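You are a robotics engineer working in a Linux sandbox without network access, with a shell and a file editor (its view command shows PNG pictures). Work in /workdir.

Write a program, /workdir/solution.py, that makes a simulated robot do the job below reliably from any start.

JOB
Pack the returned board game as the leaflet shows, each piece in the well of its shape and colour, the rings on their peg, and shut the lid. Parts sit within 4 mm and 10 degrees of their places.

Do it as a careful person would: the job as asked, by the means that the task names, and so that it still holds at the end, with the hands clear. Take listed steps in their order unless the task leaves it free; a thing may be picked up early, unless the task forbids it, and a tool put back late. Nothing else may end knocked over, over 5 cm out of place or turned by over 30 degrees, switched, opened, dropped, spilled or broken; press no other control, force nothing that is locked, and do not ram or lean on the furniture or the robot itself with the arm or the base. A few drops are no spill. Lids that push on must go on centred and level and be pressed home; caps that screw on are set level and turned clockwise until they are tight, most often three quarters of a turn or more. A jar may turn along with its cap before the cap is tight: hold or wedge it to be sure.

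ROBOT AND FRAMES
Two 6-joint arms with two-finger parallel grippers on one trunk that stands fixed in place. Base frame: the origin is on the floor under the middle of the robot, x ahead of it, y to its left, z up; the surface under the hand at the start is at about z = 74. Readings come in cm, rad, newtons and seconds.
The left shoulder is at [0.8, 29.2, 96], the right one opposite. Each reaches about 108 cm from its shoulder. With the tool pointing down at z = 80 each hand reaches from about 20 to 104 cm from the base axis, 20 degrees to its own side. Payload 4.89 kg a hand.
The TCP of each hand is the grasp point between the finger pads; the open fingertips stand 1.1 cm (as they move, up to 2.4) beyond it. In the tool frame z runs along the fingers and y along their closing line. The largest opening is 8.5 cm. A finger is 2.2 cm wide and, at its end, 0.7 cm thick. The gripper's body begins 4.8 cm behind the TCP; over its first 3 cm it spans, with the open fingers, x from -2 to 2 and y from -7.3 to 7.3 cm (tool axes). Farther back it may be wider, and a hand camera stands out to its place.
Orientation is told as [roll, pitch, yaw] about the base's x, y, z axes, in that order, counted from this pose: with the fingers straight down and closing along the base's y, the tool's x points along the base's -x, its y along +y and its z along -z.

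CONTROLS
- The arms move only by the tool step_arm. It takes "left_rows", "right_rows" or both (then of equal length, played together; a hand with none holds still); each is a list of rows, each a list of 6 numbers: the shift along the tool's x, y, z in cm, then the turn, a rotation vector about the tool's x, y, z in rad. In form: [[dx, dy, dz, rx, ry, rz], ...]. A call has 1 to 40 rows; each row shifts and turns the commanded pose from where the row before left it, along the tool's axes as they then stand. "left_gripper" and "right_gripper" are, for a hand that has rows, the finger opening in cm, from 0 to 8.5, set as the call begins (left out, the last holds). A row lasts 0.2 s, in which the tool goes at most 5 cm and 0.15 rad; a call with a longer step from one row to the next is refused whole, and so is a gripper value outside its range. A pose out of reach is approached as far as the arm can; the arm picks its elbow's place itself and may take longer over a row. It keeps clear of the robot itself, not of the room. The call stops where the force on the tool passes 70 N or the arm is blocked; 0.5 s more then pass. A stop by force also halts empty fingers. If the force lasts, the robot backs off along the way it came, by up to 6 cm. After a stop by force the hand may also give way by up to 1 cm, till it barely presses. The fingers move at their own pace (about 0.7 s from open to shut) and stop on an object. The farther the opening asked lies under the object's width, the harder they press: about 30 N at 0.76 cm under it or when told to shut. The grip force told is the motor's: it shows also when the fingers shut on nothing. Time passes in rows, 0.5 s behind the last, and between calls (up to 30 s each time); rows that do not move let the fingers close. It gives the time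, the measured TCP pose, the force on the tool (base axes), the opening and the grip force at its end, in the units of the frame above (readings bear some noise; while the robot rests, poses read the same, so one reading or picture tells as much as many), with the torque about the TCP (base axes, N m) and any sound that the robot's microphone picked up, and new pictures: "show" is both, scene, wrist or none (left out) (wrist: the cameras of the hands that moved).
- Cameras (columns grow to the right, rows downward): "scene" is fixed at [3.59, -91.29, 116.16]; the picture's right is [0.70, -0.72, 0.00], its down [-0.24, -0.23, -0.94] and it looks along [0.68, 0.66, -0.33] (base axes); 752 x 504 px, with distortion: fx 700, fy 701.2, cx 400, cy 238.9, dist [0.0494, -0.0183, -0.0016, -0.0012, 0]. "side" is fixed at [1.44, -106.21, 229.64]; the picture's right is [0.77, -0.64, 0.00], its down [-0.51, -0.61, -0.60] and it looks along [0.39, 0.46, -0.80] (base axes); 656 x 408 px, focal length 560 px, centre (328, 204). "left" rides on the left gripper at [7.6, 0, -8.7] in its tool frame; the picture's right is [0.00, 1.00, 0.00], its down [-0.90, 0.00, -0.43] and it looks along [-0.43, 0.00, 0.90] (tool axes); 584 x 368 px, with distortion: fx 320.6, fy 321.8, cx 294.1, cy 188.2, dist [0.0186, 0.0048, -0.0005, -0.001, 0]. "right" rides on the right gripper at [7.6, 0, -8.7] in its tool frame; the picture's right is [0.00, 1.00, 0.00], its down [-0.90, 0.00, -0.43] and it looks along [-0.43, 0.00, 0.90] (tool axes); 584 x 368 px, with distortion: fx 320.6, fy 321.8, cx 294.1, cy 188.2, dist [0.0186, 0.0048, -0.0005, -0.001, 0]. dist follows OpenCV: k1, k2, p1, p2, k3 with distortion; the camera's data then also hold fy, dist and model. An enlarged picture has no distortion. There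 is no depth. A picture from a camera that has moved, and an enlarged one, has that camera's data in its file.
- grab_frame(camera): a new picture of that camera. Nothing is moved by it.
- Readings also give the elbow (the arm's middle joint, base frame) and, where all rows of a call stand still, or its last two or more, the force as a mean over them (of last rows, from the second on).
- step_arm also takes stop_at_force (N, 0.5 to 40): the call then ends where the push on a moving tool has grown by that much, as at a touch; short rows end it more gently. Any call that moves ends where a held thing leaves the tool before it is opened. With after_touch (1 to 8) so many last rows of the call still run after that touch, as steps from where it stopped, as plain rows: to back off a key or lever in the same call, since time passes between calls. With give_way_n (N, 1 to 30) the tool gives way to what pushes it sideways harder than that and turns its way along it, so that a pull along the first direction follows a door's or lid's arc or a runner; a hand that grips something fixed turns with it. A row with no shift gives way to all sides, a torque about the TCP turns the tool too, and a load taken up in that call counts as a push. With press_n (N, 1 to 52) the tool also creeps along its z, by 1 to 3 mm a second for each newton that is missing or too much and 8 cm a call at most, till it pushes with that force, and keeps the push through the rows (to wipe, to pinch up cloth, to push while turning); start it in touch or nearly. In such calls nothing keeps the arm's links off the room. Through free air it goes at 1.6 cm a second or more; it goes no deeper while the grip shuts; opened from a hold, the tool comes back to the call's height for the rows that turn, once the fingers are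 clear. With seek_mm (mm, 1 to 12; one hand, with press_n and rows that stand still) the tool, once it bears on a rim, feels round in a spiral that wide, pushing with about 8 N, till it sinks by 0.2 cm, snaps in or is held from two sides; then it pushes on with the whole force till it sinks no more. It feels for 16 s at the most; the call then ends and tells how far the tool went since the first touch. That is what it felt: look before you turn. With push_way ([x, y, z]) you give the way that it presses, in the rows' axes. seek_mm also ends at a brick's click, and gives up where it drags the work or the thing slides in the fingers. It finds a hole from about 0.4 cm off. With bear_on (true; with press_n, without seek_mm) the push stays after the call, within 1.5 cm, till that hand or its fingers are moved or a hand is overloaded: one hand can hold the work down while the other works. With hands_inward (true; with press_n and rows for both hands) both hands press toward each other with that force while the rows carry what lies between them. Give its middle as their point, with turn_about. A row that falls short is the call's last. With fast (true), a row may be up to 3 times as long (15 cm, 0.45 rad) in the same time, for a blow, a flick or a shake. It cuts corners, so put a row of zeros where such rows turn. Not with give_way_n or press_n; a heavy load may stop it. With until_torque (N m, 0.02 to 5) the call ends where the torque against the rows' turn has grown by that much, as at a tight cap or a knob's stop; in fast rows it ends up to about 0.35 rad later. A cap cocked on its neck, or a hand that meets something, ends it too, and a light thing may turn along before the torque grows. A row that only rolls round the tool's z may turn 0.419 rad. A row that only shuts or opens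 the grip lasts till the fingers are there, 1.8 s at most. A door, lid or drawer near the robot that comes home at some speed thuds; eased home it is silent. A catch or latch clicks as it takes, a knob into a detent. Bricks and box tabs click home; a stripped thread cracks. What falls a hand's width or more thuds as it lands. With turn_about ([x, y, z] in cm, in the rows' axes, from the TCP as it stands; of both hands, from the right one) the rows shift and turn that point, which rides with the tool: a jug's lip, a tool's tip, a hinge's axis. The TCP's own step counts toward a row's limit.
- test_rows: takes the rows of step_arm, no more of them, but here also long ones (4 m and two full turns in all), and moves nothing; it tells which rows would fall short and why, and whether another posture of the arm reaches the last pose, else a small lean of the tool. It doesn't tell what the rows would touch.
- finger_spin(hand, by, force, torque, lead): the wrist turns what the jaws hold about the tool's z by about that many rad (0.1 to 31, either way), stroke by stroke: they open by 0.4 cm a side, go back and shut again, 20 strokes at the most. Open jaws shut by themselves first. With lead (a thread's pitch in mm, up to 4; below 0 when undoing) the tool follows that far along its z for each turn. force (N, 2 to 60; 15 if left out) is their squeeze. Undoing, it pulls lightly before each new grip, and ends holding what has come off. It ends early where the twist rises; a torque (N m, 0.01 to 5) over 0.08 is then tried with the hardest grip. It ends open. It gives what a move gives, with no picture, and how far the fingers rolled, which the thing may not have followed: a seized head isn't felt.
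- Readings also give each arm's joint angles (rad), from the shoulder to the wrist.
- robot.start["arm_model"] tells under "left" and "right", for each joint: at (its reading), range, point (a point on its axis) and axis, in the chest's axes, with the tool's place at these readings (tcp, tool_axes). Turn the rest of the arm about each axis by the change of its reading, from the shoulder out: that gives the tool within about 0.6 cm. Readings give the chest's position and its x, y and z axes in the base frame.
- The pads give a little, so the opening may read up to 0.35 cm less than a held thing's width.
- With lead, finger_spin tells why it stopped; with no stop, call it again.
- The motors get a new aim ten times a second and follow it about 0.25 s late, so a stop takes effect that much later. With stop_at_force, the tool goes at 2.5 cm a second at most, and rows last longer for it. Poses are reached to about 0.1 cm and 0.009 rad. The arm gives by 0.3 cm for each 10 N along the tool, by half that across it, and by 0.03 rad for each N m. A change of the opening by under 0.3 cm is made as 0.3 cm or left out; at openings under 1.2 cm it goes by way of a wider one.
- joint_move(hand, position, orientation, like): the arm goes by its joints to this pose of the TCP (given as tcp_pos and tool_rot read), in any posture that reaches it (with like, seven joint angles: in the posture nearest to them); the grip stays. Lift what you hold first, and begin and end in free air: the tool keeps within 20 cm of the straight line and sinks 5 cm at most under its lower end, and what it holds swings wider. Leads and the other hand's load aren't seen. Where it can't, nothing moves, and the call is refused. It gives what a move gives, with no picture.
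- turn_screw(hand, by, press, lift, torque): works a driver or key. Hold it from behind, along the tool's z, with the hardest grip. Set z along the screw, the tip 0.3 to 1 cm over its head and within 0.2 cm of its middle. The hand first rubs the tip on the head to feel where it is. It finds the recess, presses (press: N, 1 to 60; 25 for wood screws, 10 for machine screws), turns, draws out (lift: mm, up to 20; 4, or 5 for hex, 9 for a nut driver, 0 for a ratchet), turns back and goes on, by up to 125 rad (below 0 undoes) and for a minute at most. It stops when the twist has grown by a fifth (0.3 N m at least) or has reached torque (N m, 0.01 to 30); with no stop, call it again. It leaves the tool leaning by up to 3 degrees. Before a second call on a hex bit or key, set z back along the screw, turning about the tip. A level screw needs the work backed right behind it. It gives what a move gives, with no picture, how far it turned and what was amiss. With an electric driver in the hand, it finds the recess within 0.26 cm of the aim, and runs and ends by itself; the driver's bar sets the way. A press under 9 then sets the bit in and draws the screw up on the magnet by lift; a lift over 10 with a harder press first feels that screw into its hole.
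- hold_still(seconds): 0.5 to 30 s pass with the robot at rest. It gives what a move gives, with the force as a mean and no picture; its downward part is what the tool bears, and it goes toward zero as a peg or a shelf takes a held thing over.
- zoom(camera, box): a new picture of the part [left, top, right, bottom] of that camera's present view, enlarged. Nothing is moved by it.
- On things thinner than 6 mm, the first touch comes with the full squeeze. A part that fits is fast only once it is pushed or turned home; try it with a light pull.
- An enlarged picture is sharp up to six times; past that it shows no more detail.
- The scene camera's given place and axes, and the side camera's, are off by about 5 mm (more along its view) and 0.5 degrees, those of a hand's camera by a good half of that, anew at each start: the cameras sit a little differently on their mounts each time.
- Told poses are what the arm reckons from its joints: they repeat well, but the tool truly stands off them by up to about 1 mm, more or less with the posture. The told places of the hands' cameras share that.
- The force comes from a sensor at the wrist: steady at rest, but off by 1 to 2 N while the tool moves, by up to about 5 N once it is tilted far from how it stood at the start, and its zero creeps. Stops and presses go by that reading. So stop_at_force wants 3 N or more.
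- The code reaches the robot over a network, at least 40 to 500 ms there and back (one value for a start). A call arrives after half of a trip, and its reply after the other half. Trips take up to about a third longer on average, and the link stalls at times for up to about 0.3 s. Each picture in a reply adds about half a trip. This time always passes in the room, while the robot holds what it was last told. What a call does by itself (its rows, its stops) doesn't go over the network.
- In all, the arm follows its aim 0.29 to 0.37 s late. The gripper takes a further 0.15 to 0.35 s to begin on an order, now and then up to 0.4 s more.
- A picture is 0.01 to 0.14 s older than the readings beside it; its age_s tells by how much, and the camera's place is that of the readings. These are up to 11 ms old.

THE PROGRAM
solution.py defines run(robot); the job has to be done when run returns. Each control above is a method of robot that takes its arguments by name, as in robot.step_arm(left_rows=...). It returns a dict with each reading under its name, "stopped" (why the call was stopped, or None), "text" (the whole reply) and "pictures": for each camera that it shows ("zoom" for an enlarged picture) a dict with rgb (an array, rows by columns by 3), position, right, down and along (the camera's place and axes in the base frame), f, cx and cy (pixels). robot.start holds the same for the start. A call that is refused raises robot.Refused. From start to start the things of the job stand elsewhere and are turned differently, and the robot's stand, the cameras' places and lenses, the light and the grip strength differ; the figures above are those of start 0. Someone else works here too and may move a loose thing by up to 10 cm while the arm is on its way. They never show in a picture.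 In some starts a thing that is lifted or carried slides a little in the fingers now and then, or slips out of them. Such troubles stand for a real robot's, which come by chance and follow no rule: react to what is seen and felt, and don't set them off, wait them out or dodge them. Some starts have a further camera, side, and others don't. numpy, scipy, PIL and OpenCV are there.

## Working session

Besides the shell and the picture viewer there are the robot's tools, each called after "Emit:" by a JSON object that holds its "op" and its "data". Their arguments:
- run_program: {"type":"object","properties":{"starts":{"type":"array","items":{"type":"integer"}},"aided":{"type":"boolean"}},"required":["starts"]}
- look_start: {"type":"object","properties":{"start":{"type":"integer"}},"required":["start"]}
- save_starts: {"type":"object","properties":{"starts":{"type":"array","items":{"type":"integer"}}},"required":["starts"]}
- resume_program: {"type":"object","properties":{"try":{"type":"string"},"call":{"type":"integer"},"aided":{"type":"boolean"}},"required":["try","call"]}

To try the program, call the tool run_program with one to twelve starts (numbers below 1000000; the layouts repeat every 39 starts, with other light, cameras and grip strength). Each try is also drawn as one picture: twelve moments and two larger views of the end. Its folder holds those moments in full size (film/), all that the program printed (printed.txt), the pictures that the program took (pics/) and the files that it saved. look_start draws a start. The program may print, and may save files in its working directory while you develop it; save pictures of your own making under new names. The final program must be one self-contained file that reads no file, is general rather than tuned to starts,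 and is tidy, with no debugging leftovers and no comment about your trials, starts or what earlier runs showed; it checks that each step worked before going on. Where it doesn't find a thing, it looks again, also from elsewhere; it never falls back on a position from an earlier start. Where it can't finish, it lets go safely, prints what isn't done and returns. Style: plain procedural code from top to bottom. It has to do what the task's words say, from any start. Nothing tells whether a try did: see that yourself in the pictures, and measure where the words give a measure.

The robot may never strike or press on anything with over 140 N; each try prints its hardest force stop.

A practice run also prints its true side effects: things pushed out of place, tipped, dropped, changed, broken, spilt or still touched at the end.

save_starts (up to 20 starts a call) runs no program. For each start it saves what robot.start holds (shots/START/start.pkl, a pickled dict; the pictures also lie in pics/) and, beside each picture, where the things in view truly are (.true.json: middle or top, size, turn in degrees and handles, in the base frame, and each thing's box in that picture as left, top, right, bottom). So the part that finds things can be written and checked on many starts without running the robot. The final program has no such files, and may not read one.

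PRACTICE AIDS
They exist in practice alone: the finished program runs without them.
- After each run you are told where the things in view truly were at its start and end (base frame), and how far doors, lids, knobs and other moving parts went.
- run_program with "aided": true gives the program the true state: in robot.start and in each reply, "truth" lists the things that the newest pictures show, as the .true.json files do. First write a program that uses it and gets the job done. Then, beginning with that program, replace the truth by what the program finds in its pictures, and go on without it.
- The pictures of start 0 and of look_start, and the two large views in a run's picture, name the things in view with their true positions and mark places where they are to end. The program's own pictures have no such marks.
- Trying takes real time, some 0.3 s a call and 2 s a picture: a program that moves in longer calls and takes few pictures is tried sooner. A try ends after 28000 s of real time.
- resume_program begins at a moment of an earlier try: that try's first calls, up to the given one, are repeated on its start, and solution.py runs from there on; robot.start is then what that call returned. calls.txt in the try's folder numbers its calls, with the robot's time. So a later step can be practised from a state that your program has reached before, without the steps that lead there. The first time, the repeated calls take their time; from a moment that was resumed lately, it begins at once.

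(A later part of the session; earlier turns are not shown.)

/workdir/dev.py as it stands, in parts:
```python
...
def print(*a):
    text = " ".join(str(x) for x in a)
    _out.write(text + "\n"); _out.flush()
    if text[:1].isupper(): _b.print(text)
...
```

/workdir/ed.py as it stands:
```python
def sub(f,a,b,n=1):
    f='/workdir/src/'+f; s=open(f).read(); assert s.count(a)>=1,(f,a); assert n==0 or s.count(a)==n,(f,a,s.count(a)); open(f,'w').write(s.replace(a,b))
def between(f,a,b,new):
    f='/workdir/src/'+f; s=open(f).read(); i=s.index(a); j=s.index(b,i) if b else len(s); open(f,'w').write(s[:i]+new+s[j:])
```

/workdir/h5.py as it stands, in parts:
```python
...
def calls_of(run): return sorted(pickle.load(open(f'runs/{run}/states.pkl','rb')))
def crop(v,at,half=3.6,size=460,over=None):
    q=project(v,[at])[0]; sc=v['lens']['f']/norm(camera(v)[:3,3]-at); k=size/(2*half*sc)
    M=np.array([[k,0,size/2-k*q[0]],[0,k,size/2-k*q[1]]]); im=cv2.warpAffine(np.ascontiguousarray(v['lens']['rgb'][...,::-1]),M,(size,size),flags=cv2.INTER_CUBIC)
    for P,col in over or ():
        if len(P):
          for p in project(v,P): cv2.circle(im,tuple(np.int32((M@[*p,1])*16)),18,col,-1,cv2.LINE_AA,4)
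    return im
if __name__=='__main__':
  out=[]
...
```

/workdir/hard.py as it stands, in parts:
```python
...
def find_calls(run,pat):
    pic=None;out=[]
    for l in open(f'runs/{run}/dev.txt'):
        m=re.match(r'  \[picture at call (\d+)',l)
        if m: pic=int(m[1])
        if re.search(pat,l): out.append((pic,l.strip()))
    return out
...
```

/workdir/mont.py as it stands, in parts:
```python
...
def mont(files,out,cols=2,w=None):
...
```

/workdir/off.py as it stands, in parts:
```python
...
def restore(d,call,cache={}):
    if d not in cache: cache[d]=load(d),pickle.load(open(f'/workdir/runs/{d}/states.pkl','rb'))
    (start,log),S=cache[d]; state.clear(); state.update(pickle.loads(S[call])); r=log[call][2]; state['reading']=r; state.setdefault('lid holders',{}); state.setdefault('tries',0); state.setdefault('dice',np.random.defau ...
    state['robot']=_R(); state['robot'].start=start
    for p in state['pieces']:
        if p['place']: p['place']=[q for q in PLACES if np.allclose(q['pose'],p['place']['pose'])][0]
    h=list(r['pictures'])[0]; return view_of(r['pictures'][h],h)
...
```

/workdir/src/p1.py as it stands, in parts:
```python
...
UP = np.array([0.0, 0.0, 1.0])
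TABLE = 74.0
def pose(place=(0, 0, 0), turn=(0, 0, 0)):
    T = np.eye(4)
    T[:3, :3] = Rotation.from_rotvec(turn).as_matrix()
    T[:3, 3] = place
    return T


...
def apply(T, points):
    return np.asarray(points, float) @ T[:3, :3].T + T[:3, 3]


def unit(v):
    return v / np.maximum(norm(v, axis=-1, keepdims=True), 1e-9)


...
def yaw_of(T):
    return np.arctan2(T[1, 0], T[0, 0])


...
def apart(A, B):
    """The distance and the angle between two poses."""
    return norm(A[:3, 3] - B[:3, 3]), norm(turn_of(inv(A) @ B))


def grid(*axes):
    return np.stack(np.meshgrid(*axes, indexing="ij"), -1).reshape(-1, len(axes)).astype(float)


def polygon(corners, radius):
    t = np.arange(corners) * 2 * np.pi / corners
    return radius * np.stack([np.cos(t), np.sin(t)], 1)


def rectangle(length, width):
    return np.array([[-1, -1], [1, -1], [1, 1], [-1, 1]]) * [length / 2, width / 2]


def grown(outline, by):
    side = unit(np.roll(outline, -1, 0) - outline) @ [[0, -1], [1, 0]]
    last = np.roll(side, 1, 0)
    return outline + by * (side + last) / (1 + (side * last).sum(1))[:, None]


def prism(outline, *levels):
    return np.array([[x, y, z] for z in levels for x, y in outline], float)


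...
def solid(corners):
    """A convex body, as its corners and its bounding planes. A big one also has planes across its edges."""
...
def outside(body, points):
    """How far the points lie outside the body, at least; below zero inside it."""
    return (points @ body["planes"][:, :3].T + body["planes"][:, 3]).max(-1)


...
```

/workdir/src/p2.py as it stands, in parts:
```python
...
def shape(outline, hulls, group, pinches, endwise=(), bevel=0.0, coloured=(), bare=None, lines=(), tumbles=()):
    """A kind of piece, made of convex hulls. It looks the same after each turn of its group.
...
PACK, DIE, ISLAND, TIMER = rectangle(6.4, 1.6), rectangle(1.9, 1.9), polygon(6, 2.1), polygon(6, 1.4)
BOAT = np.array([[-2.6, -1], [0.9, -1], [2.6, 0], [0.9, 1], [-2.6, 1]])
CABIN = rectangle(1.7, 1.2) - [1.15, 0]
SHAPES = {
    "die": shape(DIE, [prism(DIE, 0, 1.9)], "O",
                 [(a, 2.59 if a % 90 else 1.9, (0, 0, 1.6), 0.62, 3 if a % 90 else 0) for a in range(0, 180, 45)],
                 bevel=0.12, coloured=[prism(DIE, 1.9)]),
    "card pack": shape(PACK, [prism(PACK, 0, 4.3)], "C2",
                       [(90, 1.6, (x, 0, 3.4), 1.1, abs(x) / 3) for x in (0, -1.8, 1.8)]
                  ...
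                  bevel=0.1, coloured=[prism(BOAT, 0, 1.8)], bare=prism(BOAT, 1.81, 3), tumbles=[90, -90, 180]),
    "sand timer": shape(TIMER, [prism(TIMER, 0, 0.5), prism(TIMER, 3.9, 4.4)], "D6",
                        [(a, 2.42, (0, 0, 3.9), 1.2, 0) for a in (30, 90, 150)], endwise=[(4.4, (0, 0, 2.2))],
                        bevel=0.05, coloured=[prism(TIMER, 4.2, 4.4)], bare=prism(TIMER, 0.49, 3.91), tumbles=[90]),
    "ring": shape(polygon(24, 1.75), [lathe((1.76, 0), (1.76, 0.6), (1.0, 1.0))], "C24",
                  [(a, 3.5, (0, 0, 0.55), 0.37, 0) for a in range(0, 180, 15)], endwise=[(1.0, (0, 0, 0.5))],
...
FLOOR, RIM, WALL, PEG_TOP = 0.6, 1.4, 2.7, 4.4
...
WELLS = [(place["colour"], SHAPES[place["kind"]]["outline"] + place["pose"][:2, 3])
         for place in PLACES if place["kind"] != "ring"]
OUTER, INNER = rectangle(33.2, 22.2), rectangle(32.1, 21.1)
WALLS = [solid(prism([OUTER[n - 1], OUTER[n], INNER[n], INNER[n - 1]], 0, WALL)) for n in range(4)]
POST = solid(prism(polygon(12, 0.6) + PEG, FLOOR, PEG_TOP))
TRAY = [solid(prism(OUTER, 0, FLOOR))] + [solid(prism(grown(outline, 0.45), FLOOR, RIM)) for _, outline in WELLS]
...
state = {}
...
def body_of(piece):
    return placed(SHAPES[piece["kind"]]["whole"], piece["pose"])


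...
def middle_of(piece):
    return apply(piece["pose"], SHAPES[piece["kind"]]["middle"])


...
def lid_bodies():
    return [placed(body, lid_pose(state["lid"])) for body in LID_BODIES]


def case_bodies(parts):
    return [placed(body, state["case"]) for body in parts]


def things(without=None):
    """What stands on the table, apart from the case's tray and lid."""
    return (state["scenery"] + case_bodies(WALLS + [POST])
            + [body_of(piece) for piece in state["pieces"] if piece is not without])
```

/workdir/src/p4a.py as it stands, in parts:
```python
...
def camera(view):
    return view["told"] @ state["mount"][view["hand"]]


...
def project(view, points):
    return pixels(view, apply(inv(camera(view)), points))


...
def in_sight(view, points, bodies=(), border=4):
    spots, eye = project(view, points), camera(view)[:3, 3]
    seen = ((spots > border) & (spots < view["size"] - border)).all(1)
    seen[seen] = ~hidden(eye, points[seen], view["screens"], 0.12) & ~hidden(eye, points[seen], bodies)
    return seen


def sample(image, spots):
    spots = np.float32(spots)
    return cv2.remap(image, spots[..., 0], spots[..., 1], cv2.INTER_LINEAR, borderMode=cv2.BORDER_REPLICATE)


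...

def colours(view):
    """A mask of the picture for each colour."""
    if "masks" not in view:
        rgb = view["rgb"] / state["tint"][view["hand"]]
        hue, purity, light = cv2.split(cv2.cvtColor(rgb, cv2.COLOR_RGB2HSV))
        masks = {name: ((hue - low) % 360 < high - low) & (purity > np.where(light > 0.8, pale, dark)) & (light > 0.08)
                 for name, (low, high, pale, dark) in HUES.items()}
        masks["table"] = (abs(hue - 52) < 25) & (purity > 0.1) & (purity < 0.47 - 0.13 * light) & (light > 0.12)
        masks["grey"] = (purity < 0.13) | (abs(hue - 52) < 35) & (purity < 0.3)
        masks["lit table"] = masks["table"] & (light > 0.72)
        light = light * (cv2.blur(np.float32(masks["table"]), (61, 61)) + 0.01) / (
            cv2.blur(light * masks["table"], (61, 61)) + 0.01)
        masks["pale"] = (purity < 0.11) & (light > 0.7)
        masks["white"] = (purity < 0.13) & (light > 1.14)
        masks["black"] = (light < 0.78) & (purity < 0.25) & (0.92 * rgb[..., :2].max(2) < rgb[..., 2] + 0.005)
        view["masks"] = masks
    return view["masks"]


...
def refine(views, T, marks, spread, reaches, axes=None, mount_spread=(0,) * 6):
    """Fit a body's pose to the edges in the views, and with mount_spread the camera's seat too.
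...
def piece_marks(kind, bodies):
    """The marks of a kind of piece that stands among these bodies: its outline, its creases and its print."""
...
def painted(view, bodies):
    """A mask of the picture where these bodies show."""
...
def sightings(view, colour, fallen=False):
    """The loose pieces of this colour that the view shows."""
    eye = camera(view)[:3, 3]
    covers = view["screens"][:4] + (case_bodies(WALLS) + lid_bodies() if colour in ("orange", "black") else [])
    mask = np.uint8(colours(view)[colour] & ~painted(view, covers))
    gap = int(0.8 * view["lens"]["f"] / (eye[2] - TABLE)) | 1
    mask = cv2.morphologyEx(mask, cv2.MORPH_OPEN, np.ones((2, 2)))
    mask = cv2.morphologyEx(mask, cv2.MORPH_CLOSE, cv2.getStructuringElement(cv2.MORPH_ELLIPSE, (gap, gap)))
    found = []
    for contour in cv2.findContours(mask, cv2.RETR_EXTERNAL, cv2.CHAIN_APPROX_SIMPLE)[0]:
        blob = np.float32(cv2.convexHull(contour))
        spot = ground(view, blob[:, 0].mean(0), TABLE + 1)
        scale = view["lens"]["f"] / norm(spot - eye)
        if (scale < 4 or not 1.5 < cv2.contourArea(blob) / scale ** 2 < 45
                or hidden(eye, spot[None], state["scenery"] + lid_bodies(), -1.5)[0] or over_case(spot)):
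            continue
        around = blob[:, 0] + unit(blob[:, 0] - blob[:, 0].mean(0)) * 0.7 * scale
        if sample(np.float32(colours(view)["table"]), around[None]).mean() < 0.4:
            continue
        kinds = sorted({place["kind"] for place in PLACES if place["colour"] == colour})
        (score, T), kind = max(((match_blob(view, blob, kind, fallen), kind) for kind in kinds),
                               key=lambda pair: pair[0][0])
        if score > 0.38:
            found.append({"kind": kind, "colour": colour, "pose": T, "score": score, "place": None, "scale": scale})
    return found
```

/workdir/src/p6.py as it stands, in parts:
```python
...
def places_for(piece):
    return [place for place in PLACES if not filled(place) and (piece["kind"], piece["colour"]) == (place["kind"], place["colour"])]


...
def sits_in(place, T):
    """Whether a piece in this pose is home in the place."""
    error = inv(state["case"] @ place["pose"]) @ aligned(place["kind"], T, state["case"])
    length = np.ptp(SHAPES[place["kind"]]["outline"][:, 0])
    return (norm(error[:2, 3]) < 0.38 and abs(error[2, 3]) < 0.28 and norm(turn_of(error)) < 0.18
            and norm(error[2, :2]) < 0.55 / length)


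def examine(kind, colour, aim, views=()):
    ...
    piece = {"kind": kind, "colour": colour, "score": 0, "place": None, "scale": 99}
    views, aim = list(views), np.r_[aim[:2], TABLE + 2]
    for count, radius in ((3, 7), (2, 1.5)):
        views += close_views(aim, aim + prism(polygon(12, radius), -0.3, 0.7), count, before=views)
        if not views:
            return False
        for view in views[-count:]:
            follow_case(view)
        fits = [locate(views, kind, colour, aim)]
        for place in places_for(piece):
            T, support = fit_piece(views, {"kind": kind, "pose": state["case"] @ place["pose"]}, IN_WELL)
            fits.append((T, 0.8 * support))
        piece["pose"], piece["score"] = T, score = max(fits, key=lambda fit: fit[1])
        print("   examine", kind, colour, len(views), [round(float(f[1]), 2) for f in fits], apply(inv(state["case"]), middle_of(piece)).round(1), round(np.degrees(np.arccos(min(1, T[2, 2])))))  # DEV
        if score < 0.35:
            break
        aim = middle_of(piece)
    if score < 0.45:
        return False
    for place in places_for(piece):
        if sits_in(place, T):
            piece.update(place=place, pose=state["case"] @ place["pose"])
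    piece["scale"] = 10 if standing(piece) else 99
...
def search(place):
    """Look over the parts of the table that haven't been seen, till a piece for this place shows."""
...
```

View /workdir/v/a.png

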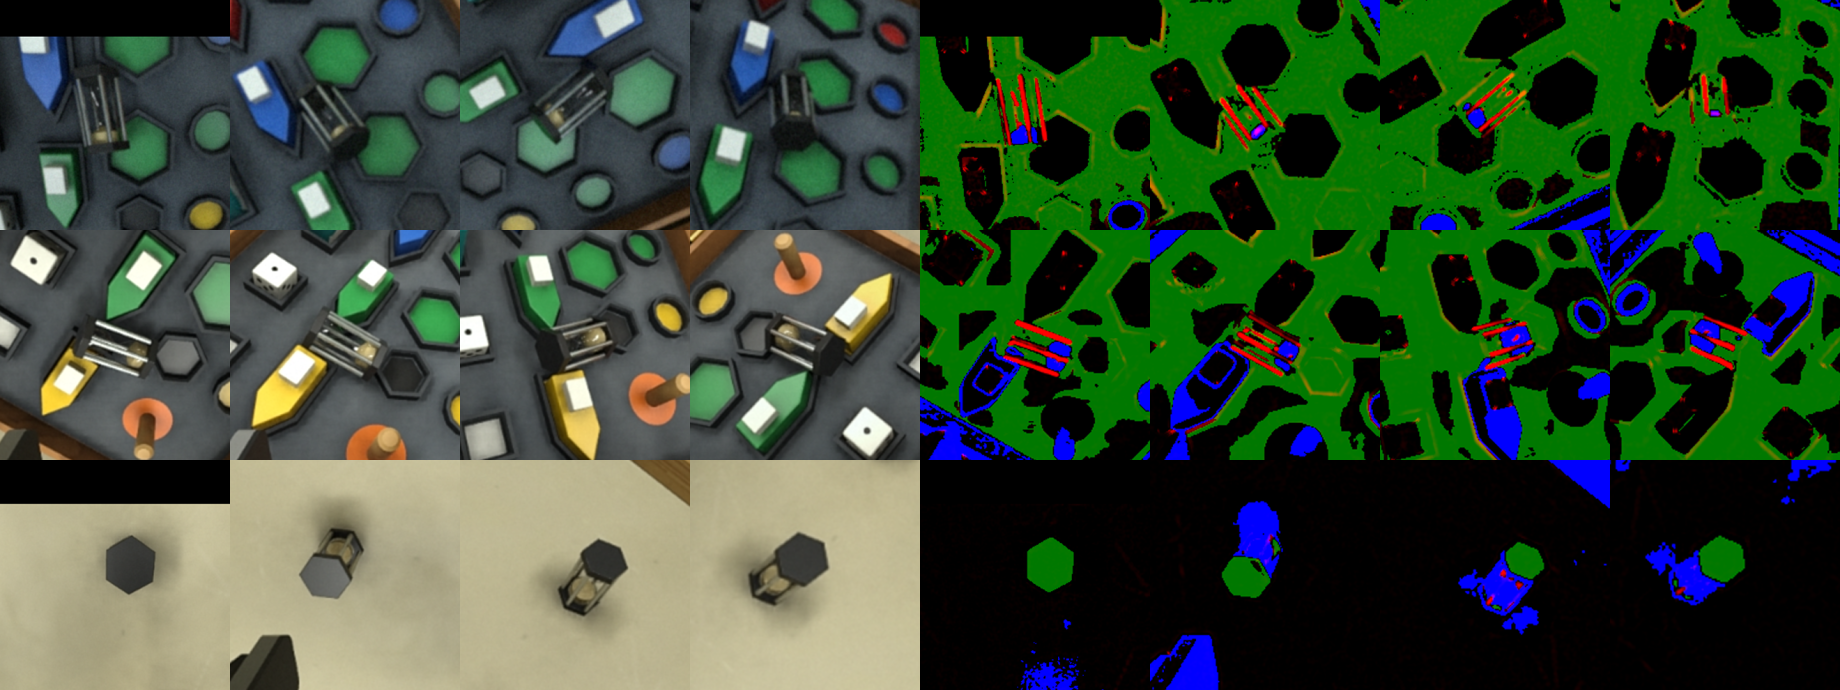

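```bash
cd /workdir; export OMP_NUM_THREADS=1; cat > h6.py <<'E'
exec(open('h5.py').read().split("if __name__")[0])
out=[]
for run,a,b,at in (('016_start9',146,156,(14.2,-8,1.8)),('016_start12',70,81,(11.4,-2,1.8)),('016_start14',50,60,(5.5,-8,1.8)),('016_start20',106,117,(14.3,-8,1.6)),('016_start9',172,186,(12,-5,1.6))):
    A=[];B=[]
    for c in [c for c in calls_of(run) if a<=c<=b][-4:]:
        v=restore(run,c); m=apply(state['case'],at); A.append(crop(v,m,6,330))
        rgb=v['rgb']/state['tint'][v['hand']]; hue,pur,light=cv2.split(cv2.cvtColor(rgb,cv2.COLOR_RGB2HSV))
        g=rgb.min(2); med=cv2.medianBlur(np.uint8((g*120).clip(0,255)),91)/120
        im=np.uint8(np.stack([255*((g>1.3*med+0.03)&colours(v)['grey']), 120*colours(v)['grey'], 255*colours(v)['white']],-1))
        B.append(crop({**v,'lens':{**v['lens'],'rgb':im}},m,6,330))
    out+=A+B
mont(out,'v/a.png',8,230)
E
python3 h6.py
```

```text
(no output)
```

View /workdir/v/a.png

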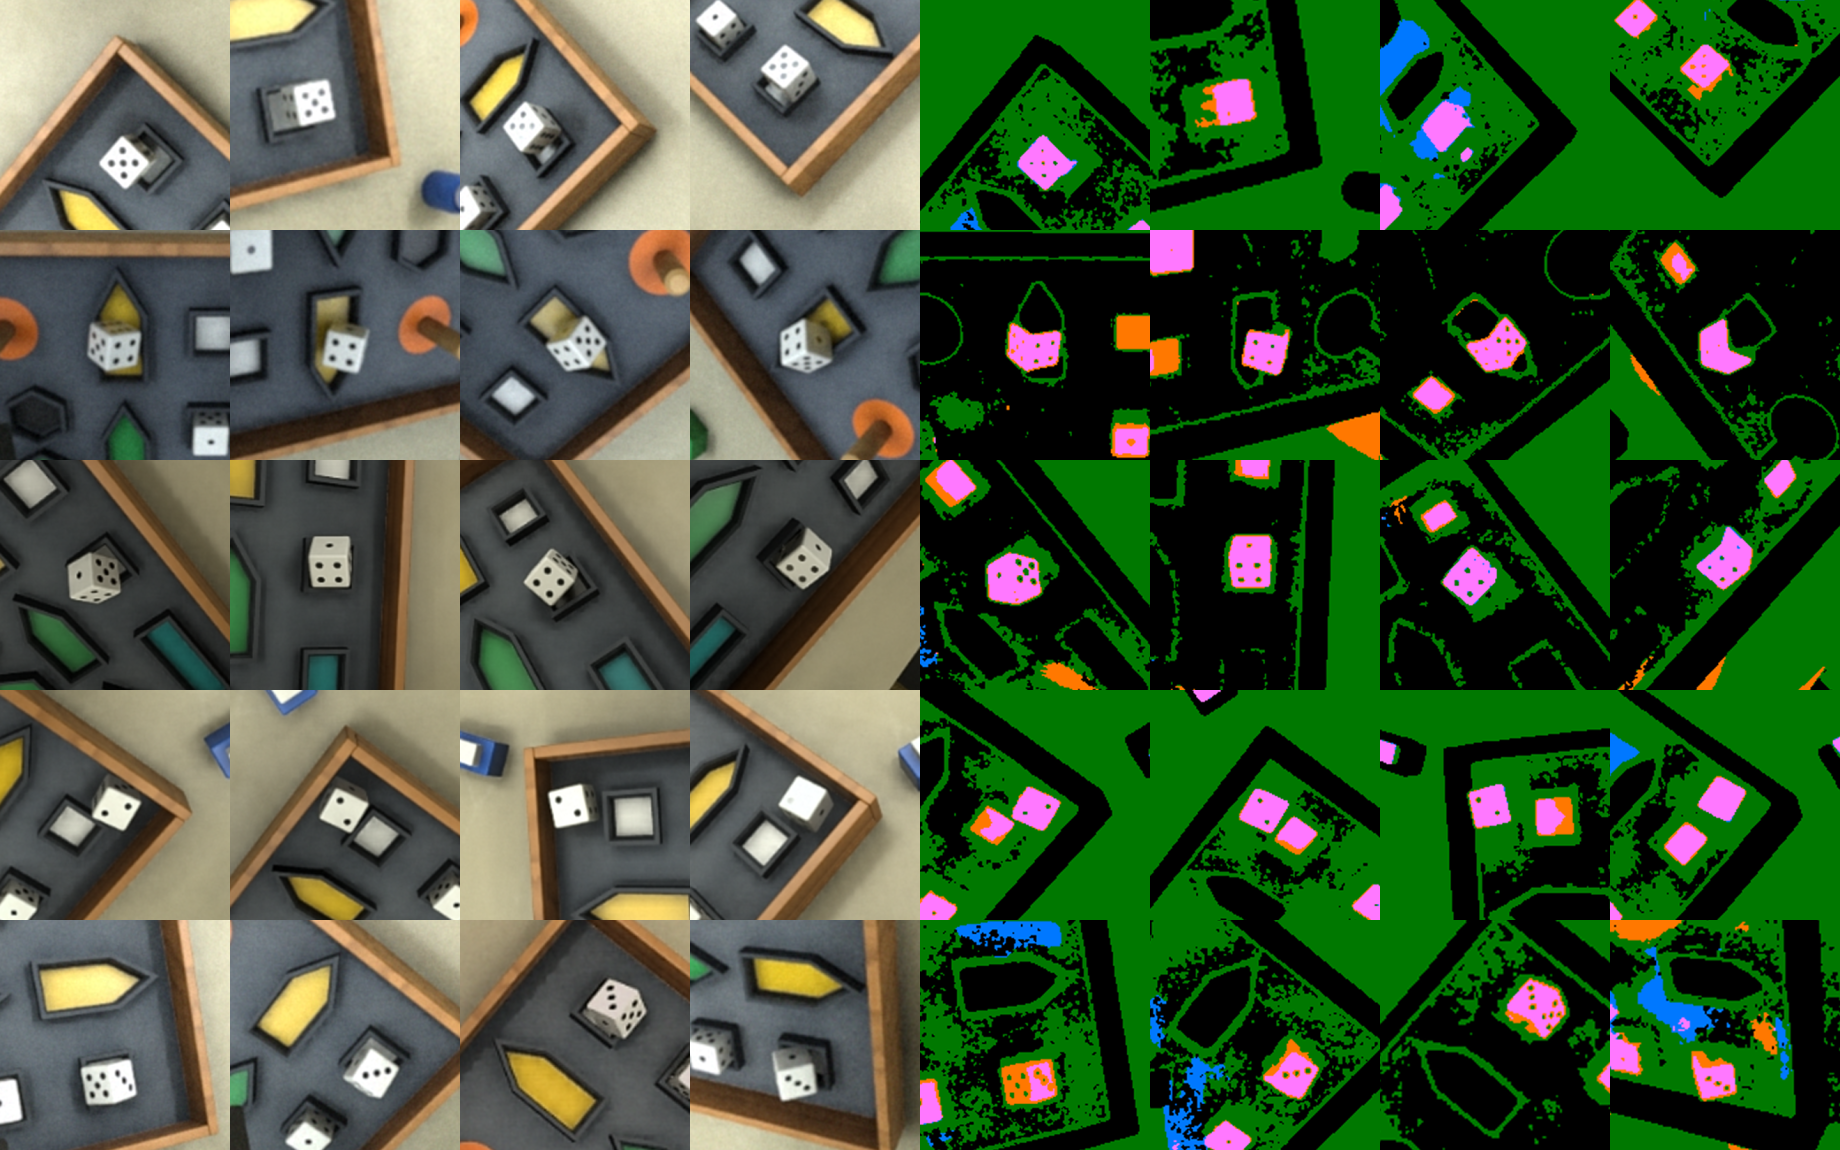

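```bash
cd /workdir; export OMP_NUM_THREADS=1; rm -rf src_v2; cp -r src src_v2; cat ed.py; cat > e1.py <<'E'
from ed import *
sub('p2.py','''    "sand timer": shape(TIMER, [prism(TIMER, 0, 0.5), prism(TIMER, 3.9, 4.4)], "D6",''',
'''    "sand timer": shape(TIMER, [prism(TIMER, 0, 0.5), prism(TIMER, 3.9, 4.4), *POSTS], "D6",''')
sub('p2.py','''CABIN = rectangle(1.7, 1.2) - [1.15, 0]
''','''CABIN = rectangle(1.7, 1.2) - [1.15, 0]
POSTS = [prism(polygon(8, 0.12) + corner, 0.5, 3.9) for corner in polygon(6, 1.17)]
''')
sub('p2.py','''(1.76, 0.6), (1.0, 1.0))], "C24",''','''(1.76, 0.6), (1.0, 1.0))], "D24",''')
sub('p4a.py','''        view["masks"] = masks
''','''        masks["dark"] = masks["black"] | (light < 0.55)
        masks["light"] = masks["grey"] & (white > 1.3 * cv2.medianBlur(np.uint8(120 * white.clip(max=2)), 91) / 120 + 0.03)
        ridges = np.uint8(masks["grey"] & (cv2.morphologyEx(white, cv2.MORPH_TOPHAT, disc(7)) > 0.12))
        masks["posts"] = cv2.morphologyEx(ridges, cv2.MORPH_CLOSE, disc(15)) > 0
        view["masks"] = masks
''')
sub('p4a.py','''        hue, purity, light = cv2.split(cv2.cvtColor(rgb, cv2.COLOR_RGB2HSV))
''','''        (hue, purity, light), white = cv2.split(cv2.cvtColor(rgb, cv2.COLOR_RGB2HSV)), rgb.min(2)
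''')
sub('p4a.py','''def colours(view):''','''def disc(size):
    return cv2.getStructuringElement(cv2.MORPH_ELLIPSE, (size, size))


def colours(view):''')
sub('p4a.py','''cv2.getStructuringElement(cv2.MORPH_ELLIPSE, (gap, gap)))''','''disc(gap))''')
open('src/p4b.py','w').write('''

def covers(piece=None):
    return things(piece) + lid_bodies() + case_bodies(TRAY[1:])


def evidence(views, colour, cells):
    """For each view and cell, how much speaks for a coloured and for a bare part of an unknown piece of this colour.

    It runs from -1 to 1, and is 0 out of sight. In the dark case a die shows by its lightness, the timer by its posts.
    """
    alike = [body_of(piece) for piece in state["pieces"] if colour in ("white", "black", piece["colour"])]
    alike += case_bodies([solid(prism(grown(outline, 0.1), 0, FLOOR)) for own, outline in WELLS if own == colour])
    if colour in ("red", "orange", "yellow", "black"):
        alike += case_bodies(WALLS + [POST]) + lid_bodies()
    weights = []
    for view in views:
        masks, known = colours(view), painted(view, alike)
        shown, inside = masks[colour], painted(view, case_bodies([solid(prism(INNER, FLOOR, WALL))]))
        if colour == "white":
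            shown = np.where(inside, masks["light"], shown)
        if colour == "black":
            shown, known = masks["dark"] | inside & masks["grey"], known | inside
        own = np.where(shown, np.where(known, 0.25, 1), -1)
        bare = inside * (2 * masks["posts"] - 1) if colour == "black" else np.interp(own, [-1, 0.25, 1], [0.3, 0, -1])
        both = sample(np.float32(np.dstack([own, bare])), project(view, cells).reshape(-1, 40, 2)).reshape(-1, 2)
        weights.append(both.T * in_sight(view, cells, covers()))
    return np.array(weights)


def taken_up(cells):
    """Which cells lie well inside something else, or beyond the table."""
    bodies = case_bodies(WALLS + TRAY[:1]) + lid_bodies() + [body_of(piece) for piece in state["pieces"]]
    taken = (cells[:, 2] < TABLE - 0.2) | (outside(state["top"], cells) > 2)
    for body in bodies:
        near = ((cells > body["corners"].min(0)) & (cells < body["corners"].max(0))).all(1)
        taken[near] |= outside(body, cells[near]) < -0.2
    return taken


def fit_piece(views, piece, spread, reaches=(0.4, 0.25, 0.15)):
    """The pose near the piece's own in which its edges fit the views, and the share of them that fit."""
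    T, _, support = refine(views, piece["pose"], piece_marks(piece["kind"], covers(piece)),
                           spread, reaches, pose(middle_of(piece)))
    return T, support


def settled(kind, T):
    """Of the poses that look the same as T, the most upright; made exact if it stands on the table."""
    T = max((T @ turn for turn in SHAPES[kind]["turns"]), key=lambda P: 10 * P[2, 2] + P[2, 1])
    return pose((*T[:2, 3], TABLE), yaw_of(T) * UP) if T[2, 2] > 0.985 and abs(T[2, 3] - TABLE) < 0.3 else T


def pose_near(views, kind, colour, spot, guesses):
    """The pose, any way up, in which such a piece near this spot explains the views best, and how well."""
    form, dice = SHAPES[kind], state["dice"]
    size, step = np.array([48, 48, 40]), 0.2
    origin = np.r_[spot[:2] - 24 * step, TABLE - 0.6]
    cells = origin + step * grid(*map(np.arange, size))
    weights, taken = evidence(views, colour, cells), taken_up(cells)
    rays = [unit(camera(view)[:3, 3] - spot) for view in views]
    looks = max(1, sum(in_sight(view, spot[None])[0] for view in views))

    def merits(middles, turns):
        R = turns.as_matrix()
        points = (form["skin"][:, :3] - form["middle"]) @ R.transpose(0, 2, 1) + middles[:, None]
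        index = np.ravel_multi_index(np.moveaxis(np.int32((points - origin) / step + 0.5), -1, 0), size, "clip")
        return 4 * (sum(((ray @ R) @ form["skin"][:, 3:].T).clip(0) * weight[np.int8(form["bare"]), index]
                        for ray, weight in zip(rays, weights)) / looks - taken[index]).mean(1)

    middles, turns = spot + 0.6 * dice.normal(size=(3000, 3)), Rotation.from_quat(dice.normal(size=(3000, 4)))
    best = np.argsort(-merits(middles, turns))[:50]
    for spread in np.geomspace(0.5, 0.05, 14):
        steps = spread * dice.normal(size=(50, 20, 6)) * (np.arange(20) > 0)[:, None]
        parents, steps = np.repeat(best, 20), steps.reshape(-1, 6)
        middles, turns = middles[parents] + steps[:, :3], Rotation.from_rotvec(steps[:, 3:]) * turns[parents]
        scores = merits(middles, turns)
        best = 20 * np.arange(50) + scores.reshape(50, 20).argmax(1)
    starts = []
    for n in best[np.argsort(-scores[best])]:
        T = pose(middles[n], turns[n].as_rotvec()) @ pose(-form["middle"])
        if len(starts) < 8 and all(min(apart(T @ turn, known)[1] for turn in form["turns"]) > 0.3 for known in starts):
            starts.append(settled(kind, T))
    starts += [T for T in guesses if norm(apply(T, form["middle"]) - spot) < 2]
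    fits = [fit_piece(views, {"kind": kind, "pose": T}, (0.25, 0.25, 0.25, 0.12, 0.12, 0.12)) for T in starts]
    poses = np.array([T for T, _ in fits])
    scores = merits(poses[:, :3] @ np.r_[form["middle"], 1], Rotation.from_matrix(poses[:, :3, :3])) + [s for _, s in fits]
    state["fits"] = sorted([(score, support, T) for score, (T, support) in zip(scores, fits)], key=lambda e: -e[0])  # DEV
    return settled(kind, poses[scores.argmax()]), scores.max() / 2


def sand_down(views, T):
    """The timer's pose, turned end for end if the views show the sand at its top."""
    purities = np.zeros(2)
    for view, end in itertools.product(views, (0, 1)):
        points = apply(T, prism(polygon(8, 0.4), 0.9 + 2.2 * end, 1.3 + 2.2 * end))
        rgb = sample(view["rgb"], project(view, points)[None]) / state["tint"][view["hand"]]
        hue, purity, _ = cv2.cvtColor(rgb, cv2.COLOR_RGB2HSV)[0].T
        purities[end] += (purity * (abs(hue - 45) < 20) * (purity < 0.65) * in_sight(view, points, covers())).sum()
    print("   sand", purities.round(1))  # DEV
    return T if purities[0] >= purities[1] else T @ pose(4.4 * UP, (np.pi, 0, 0))


def locate(views, kind, colour, aim, guesses):
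    """The best pose for an unknown piece within 20 cm of the aim, on the table or in the case, and how well it fits."""
    cells = np.r_[aim[:2] - 20, TABLE + 0.5] + 0.5 * grid(range(80), range(80), range(10))
    votes = evidence(views, colour, cells).sum(0)
    votes = (votes.max(0) if colour == "black" else votes[0]).clip(0) ** 2 * ~taken_up(cells)
    votes = uniform_filter(votes.reshape(80, 80, 10), 3).ravel() / (1 + norm(cells - aim, axis=1) / 20)
    spots = []
    for _ in range(3):
        spots.append(cells[votes.argmax()])
        votes[norm((cells - spots[-1])[:, :2], axis=1) < 3] = 0
    spots[1:1] = [apply(T, SHAPES[kind]["middle"]) for T in guesses if norm(T[:3, 3] - aim) < 8]
    best = None, -9
    for spot in spots:
        if best[1] < 0.65:
            best = max(best, pose_near(views, kind, colour, spot, guesses), key=lambda pair: pair[1])
    return (sand_down(views, best[0]), best[1]) if kind == "sand timer" else best
''')
between('p6.py','''        fits = [locate(views, kind, colour, aim)]''','''        if score < 0.35:''','''        T, score = locate(views, kind, colour, aim, [state["case"] @ place["pose"] for place in places_for(piece)])
        piece.update(pose=T, score=score)
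        print("   examine", kind, colour, len(views), round(float(score), 2), apply(inv(state["case"]), middle_of(piece)).round(1), round(np.degrees(np.arccos(min(1, T[2, 2])))))  # DEV
''')
E
python3 e1.py; sed -n '/^def examine(/,/^def examine_again/p' src/p6.py
```

```text
def sub(f,a,b,n=1):
    f='/workdir/src/'+f; s=open(f).read(); assert s.count(a)>=1,(f,a); assert n==0 or s.count(a)==n,(f,a,s.count(a)); open(f,'w').write(s.replace(a,b))
def between(f,a,b,new):
    f='/workdir/src/'+f; s=open(f).read(); i=s.index(a); j=s.index(b,i) if b else len(s); open(f,'w').write(s[:i]+new+s[j:])
def examine(kind, colour, aim, views=()):
    """Look round the aim from several sides for a piece that may lie any way, on the table or in the case.

    Tells whether it was found; then it is added to the known pieces.
    """
    piece = {"kind": kind, "colour": colour, "score": 0, "place": None, "scale": 99}
    views, aim = list(views), np.r_[aim[:2], TABLE + 2]
    for count, radius in ((3, 7), (2, 1.5)):
        views += close_views(aim, aim + prism(polygon(12, radius), -0.3, 0.7), count, before=views)
        if not views:
            return False
        for view in views[-count:]:
            follow_case(view)
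        T, score = locate(views, kind, colour, aim, [state["case"] @ place["pose"] for place in places_for(piece)])
        piece.update(pose=T, score=score)
        print("   examine", kind, colour, len(views), round(float(score), 2), apply(inv(state["case"]), middle_of(piece)).round(1), round(np.degrees(np.arccos(min(1, T[2, 2])))))  # DEV
        if score < 0.35:
            break
        aim = middle_of(piece)
    if score < 0.45:
        return False
    for place in places_for(piece):
        if sits_in(place, T):
            piece.update(place=place, pose=state["case"] @ place["pose"])
    piece["scale"] = 10 if standing(piece) else 99
    state["pieces"].append(piece)
    return True


def examine_again(piece, views=()):
```

```bash
cd /workdir; export OMP_NUM_THREADS=1; cat > t5.py <<'E'
exec(open('h5.py').read().split("if __name__")[0])
import re,os
def examines(run,pat):
    pics=[];out=[]
    for l in open(f'runs/{run}/dev.txt'):
        m=re.match(r'  \[picture at call (\d+)',l)
        if m: pics.append(int(m[1]))
        m=re.match(r'   examine (.*) (\w+) (\d+) (\[.*\]|[-\d.]+) \[(.*)\] (\d+)',l)
        if m and re.search(pat,l): out.append((m[1],m[2],pics[-int(m[3]):],m[4],np.float64(m[5].split()),int(m[6])))
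    return out
if __name__=='__main__':
  pat=sys.argv[1]; ims=[]; n=0
  for run in sys.argv[2:]:
    run,*rng=run.split(':'); seen=[]
    for kind,colour,calls,old,at,tilt in examines(run,pat):
        if rng and not int(rng[0])<=calls[-1]<=int(rng[1]): continue
        if len(calls)<int(os.environ.get('MINV',4)): continue
        if not os.environ.get('DUP') and any(k==(kind,colour) and norm(a-at)<1 for k,a in seen): continue
        seen.append(((kind,colour),at))
        V=[restore(run,c) for c in calls]; piece=dict(kind=kind,colour=colour); aim=apply(state['case'],at)
        t=time.time(); T,s=locate(V,kind,colour,aim,[state['case']@pl['pose'] for pl in places_for(piece)]); t=time.time()-t
        piece['pose']=T; m=middle_of(piece)
        print(n,run[4:],calls[-1],kind,colour,len(V),old,at,tilt,'->',round(s,2),apply(inv(state['case']),m).round(1),round(np.degrees(np.arccos(min(1,T[2,2])))),'HOME' if any(sits_in(pl,T) for pl in places_for(piece)) else '',[(round(float(a),2),round(float(b),2)) for a,b,_ in state['fits'][:2]],round(t,1),flush=True)
        for v in V[-2:]:
            im=crop(v,m,4,300,[(apply(T,piece_marks(kind,covers())(v,T)[:,:3]),(255,0,255))]); cv2.putText(im,str(n),(5,20),0,0.7,(0,255,255),2); ims.append(im)
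        n+=1
  mont(ims,os.environ.get('OUT','v/a.png'),8,230)
E
(OUT=v/b.png python3 t5.py timer 016_start16:0:420 016_start20:0:440 > o2.txt 2>&1 &); python3 t5.py die 016_start9 016_start12 016_start13 016_start14 016_start19 016_start20:0:160 014_start4; sleep 5; cat o2.txt
```

```text
0 start9 92 die white 4 [0.77, 0.53] [ 9.3 -9.2  1.7] 25 -> 0.71 [ 9.3 -9.2  1.5] 1  [(1.42, 0.92), (1.39, 0.87)] 1.2
1 start9 117 die white 4 [0.77, 0.43] [ 9.  -8.   1.8] 35 -> 0.55 [ 8.9 -8.   1.5] 8  [(0.98, 0.46), (0.92, 0.51)] 4.4
2 start9 152 die white 4 [0.64, 0.41] [14.1 -7.7  2. ] 42 -> 0.62 [12.  -6.9  2.2] 1  [(0.32, 0.43), (0.21, 0.25)] 3.8
3 start9 186 die white 5 [0.51, 0.58] [11.5 -7.2  1.7] 2 -> 0.68 [11.2 -7.2  1.9] 35  [(1.36, 0.97), (1.32, 0.95)] 3.5
4 start12 77 die white 4 [0.56, 0.52] [11.4 -1.9  1.8] 39 -> 0.8 [11.5 -2.   1.8] 38  [(1.6, 0.99), (1.59, 1.0)] 1.7
5 start13 555 die white 6 [0.23, 0.59] [ 5.9 -7.3  1.5] 6 -> 0.61 [ 5.8 -7.2  1.5] 0 HOME [(0.01, 0.48), (-0.05, 0.36)] 6.8
6 start14 56 die white 4 [0.31, 0.53, 0.48] [ 5.7 -7.1  1.6] 3 -> 0.7 [ 6.1 -7.1  2.1] 40  [(1.39, 1.02), (1.38, 1.02)] 1.3
7 start19 56 die white 4 [0.54, 0.75, 0.58] [ 5.8 -7.2  1.7] 1 -> 0.59 [ 5.8 -7.2  1.7] 1 HOME [(0.71, 0.28), (0.71, 0.33)] 4.9
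8 start20 82 die white 4 [0.67, 0.46] [13.7 -6.3  2. ] 43 -> 0.5 [3.6 7.6 1.5] 6  [(0.99, 0.3), (0.94, 0.13)] 3.8
9 start20 96 die white 4 [0.6, 0.47] [14.6 -6.8  1.8] 48 -> 0.58 [14.3 -8.   1.6] 14  [(0.83, 0.34), (0.8, 0.33)] 3.6
10 start20 117 die white 5 [0.71, 0.43] [14.3 -8.   1.5] 33 -> 0.65 [14.4 -8.   1.4] 1  [(1.05, 0.25), (1.03, 0.27)] 4.0
11 start4 75 die white 4 0.6 [-46.5 -11.8   0. ] 0 -> 0.59 [-46.4 -11.8   1. ] 0  [(0.35, 0.63), (0.35, 0.44)] 1.6
   sand [0.3 9.8]
0 start16 262 sand timer black 4 [0.35, 0.34] [-2.6  1.9  2.5] 58 -> 0.46 [-1.1  0.8  2.1] 106  [(0.79, 0.54), (0.79, 0.42)] 4.3
   sand [ 0.2 10.6]
1 start16 317 sand timer black 5 [0.28, 0.35] [6.4 2.7 2.5] 3 -> 0.59 [-1.1  0.7  2.4] 104  [(0.85, 0.48), (0.82, 0.49)] 7.0
   sand [11.2  0.5]
2 start20 338 sand timer black 4 [0.55, 0.0] [ 58.7 -14.8   6.9] 68 -> 0.58 [46.8 -8.9  2.2] 0  [(0.74, 0.47), (0.68, 0.43)] 2.4
   sand [15.8  0.6]
3 start20 342 sand timer black 6 [0.47, 0.0] [46.6 -7.9  2.3] 29 -> 0.59 [46.7 -8.8  2.2] 0  [(0.45, 0.29), (0.44, 0.3)] 3.0
   sand [15.4  0.2]
4 start20 373 sand timer black 4 [0.51, 0.35] [ 7.5 -1.   2.2] 78 -> 0.7 [ 7.5 -1.   2.3] 78  [(1.41, 0.85), (1.06, 0.49)] 6.1
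   sand [17.6  0.5]
5 start20 389 sand timer black 5 [0.41, 0.38] [7.4 1.4 2.5] 54 -> 0.61 [ 7.5 -1.1  2.1] 75  [(1.22, 0.62), (1.11, 0.55)] 7.0
```

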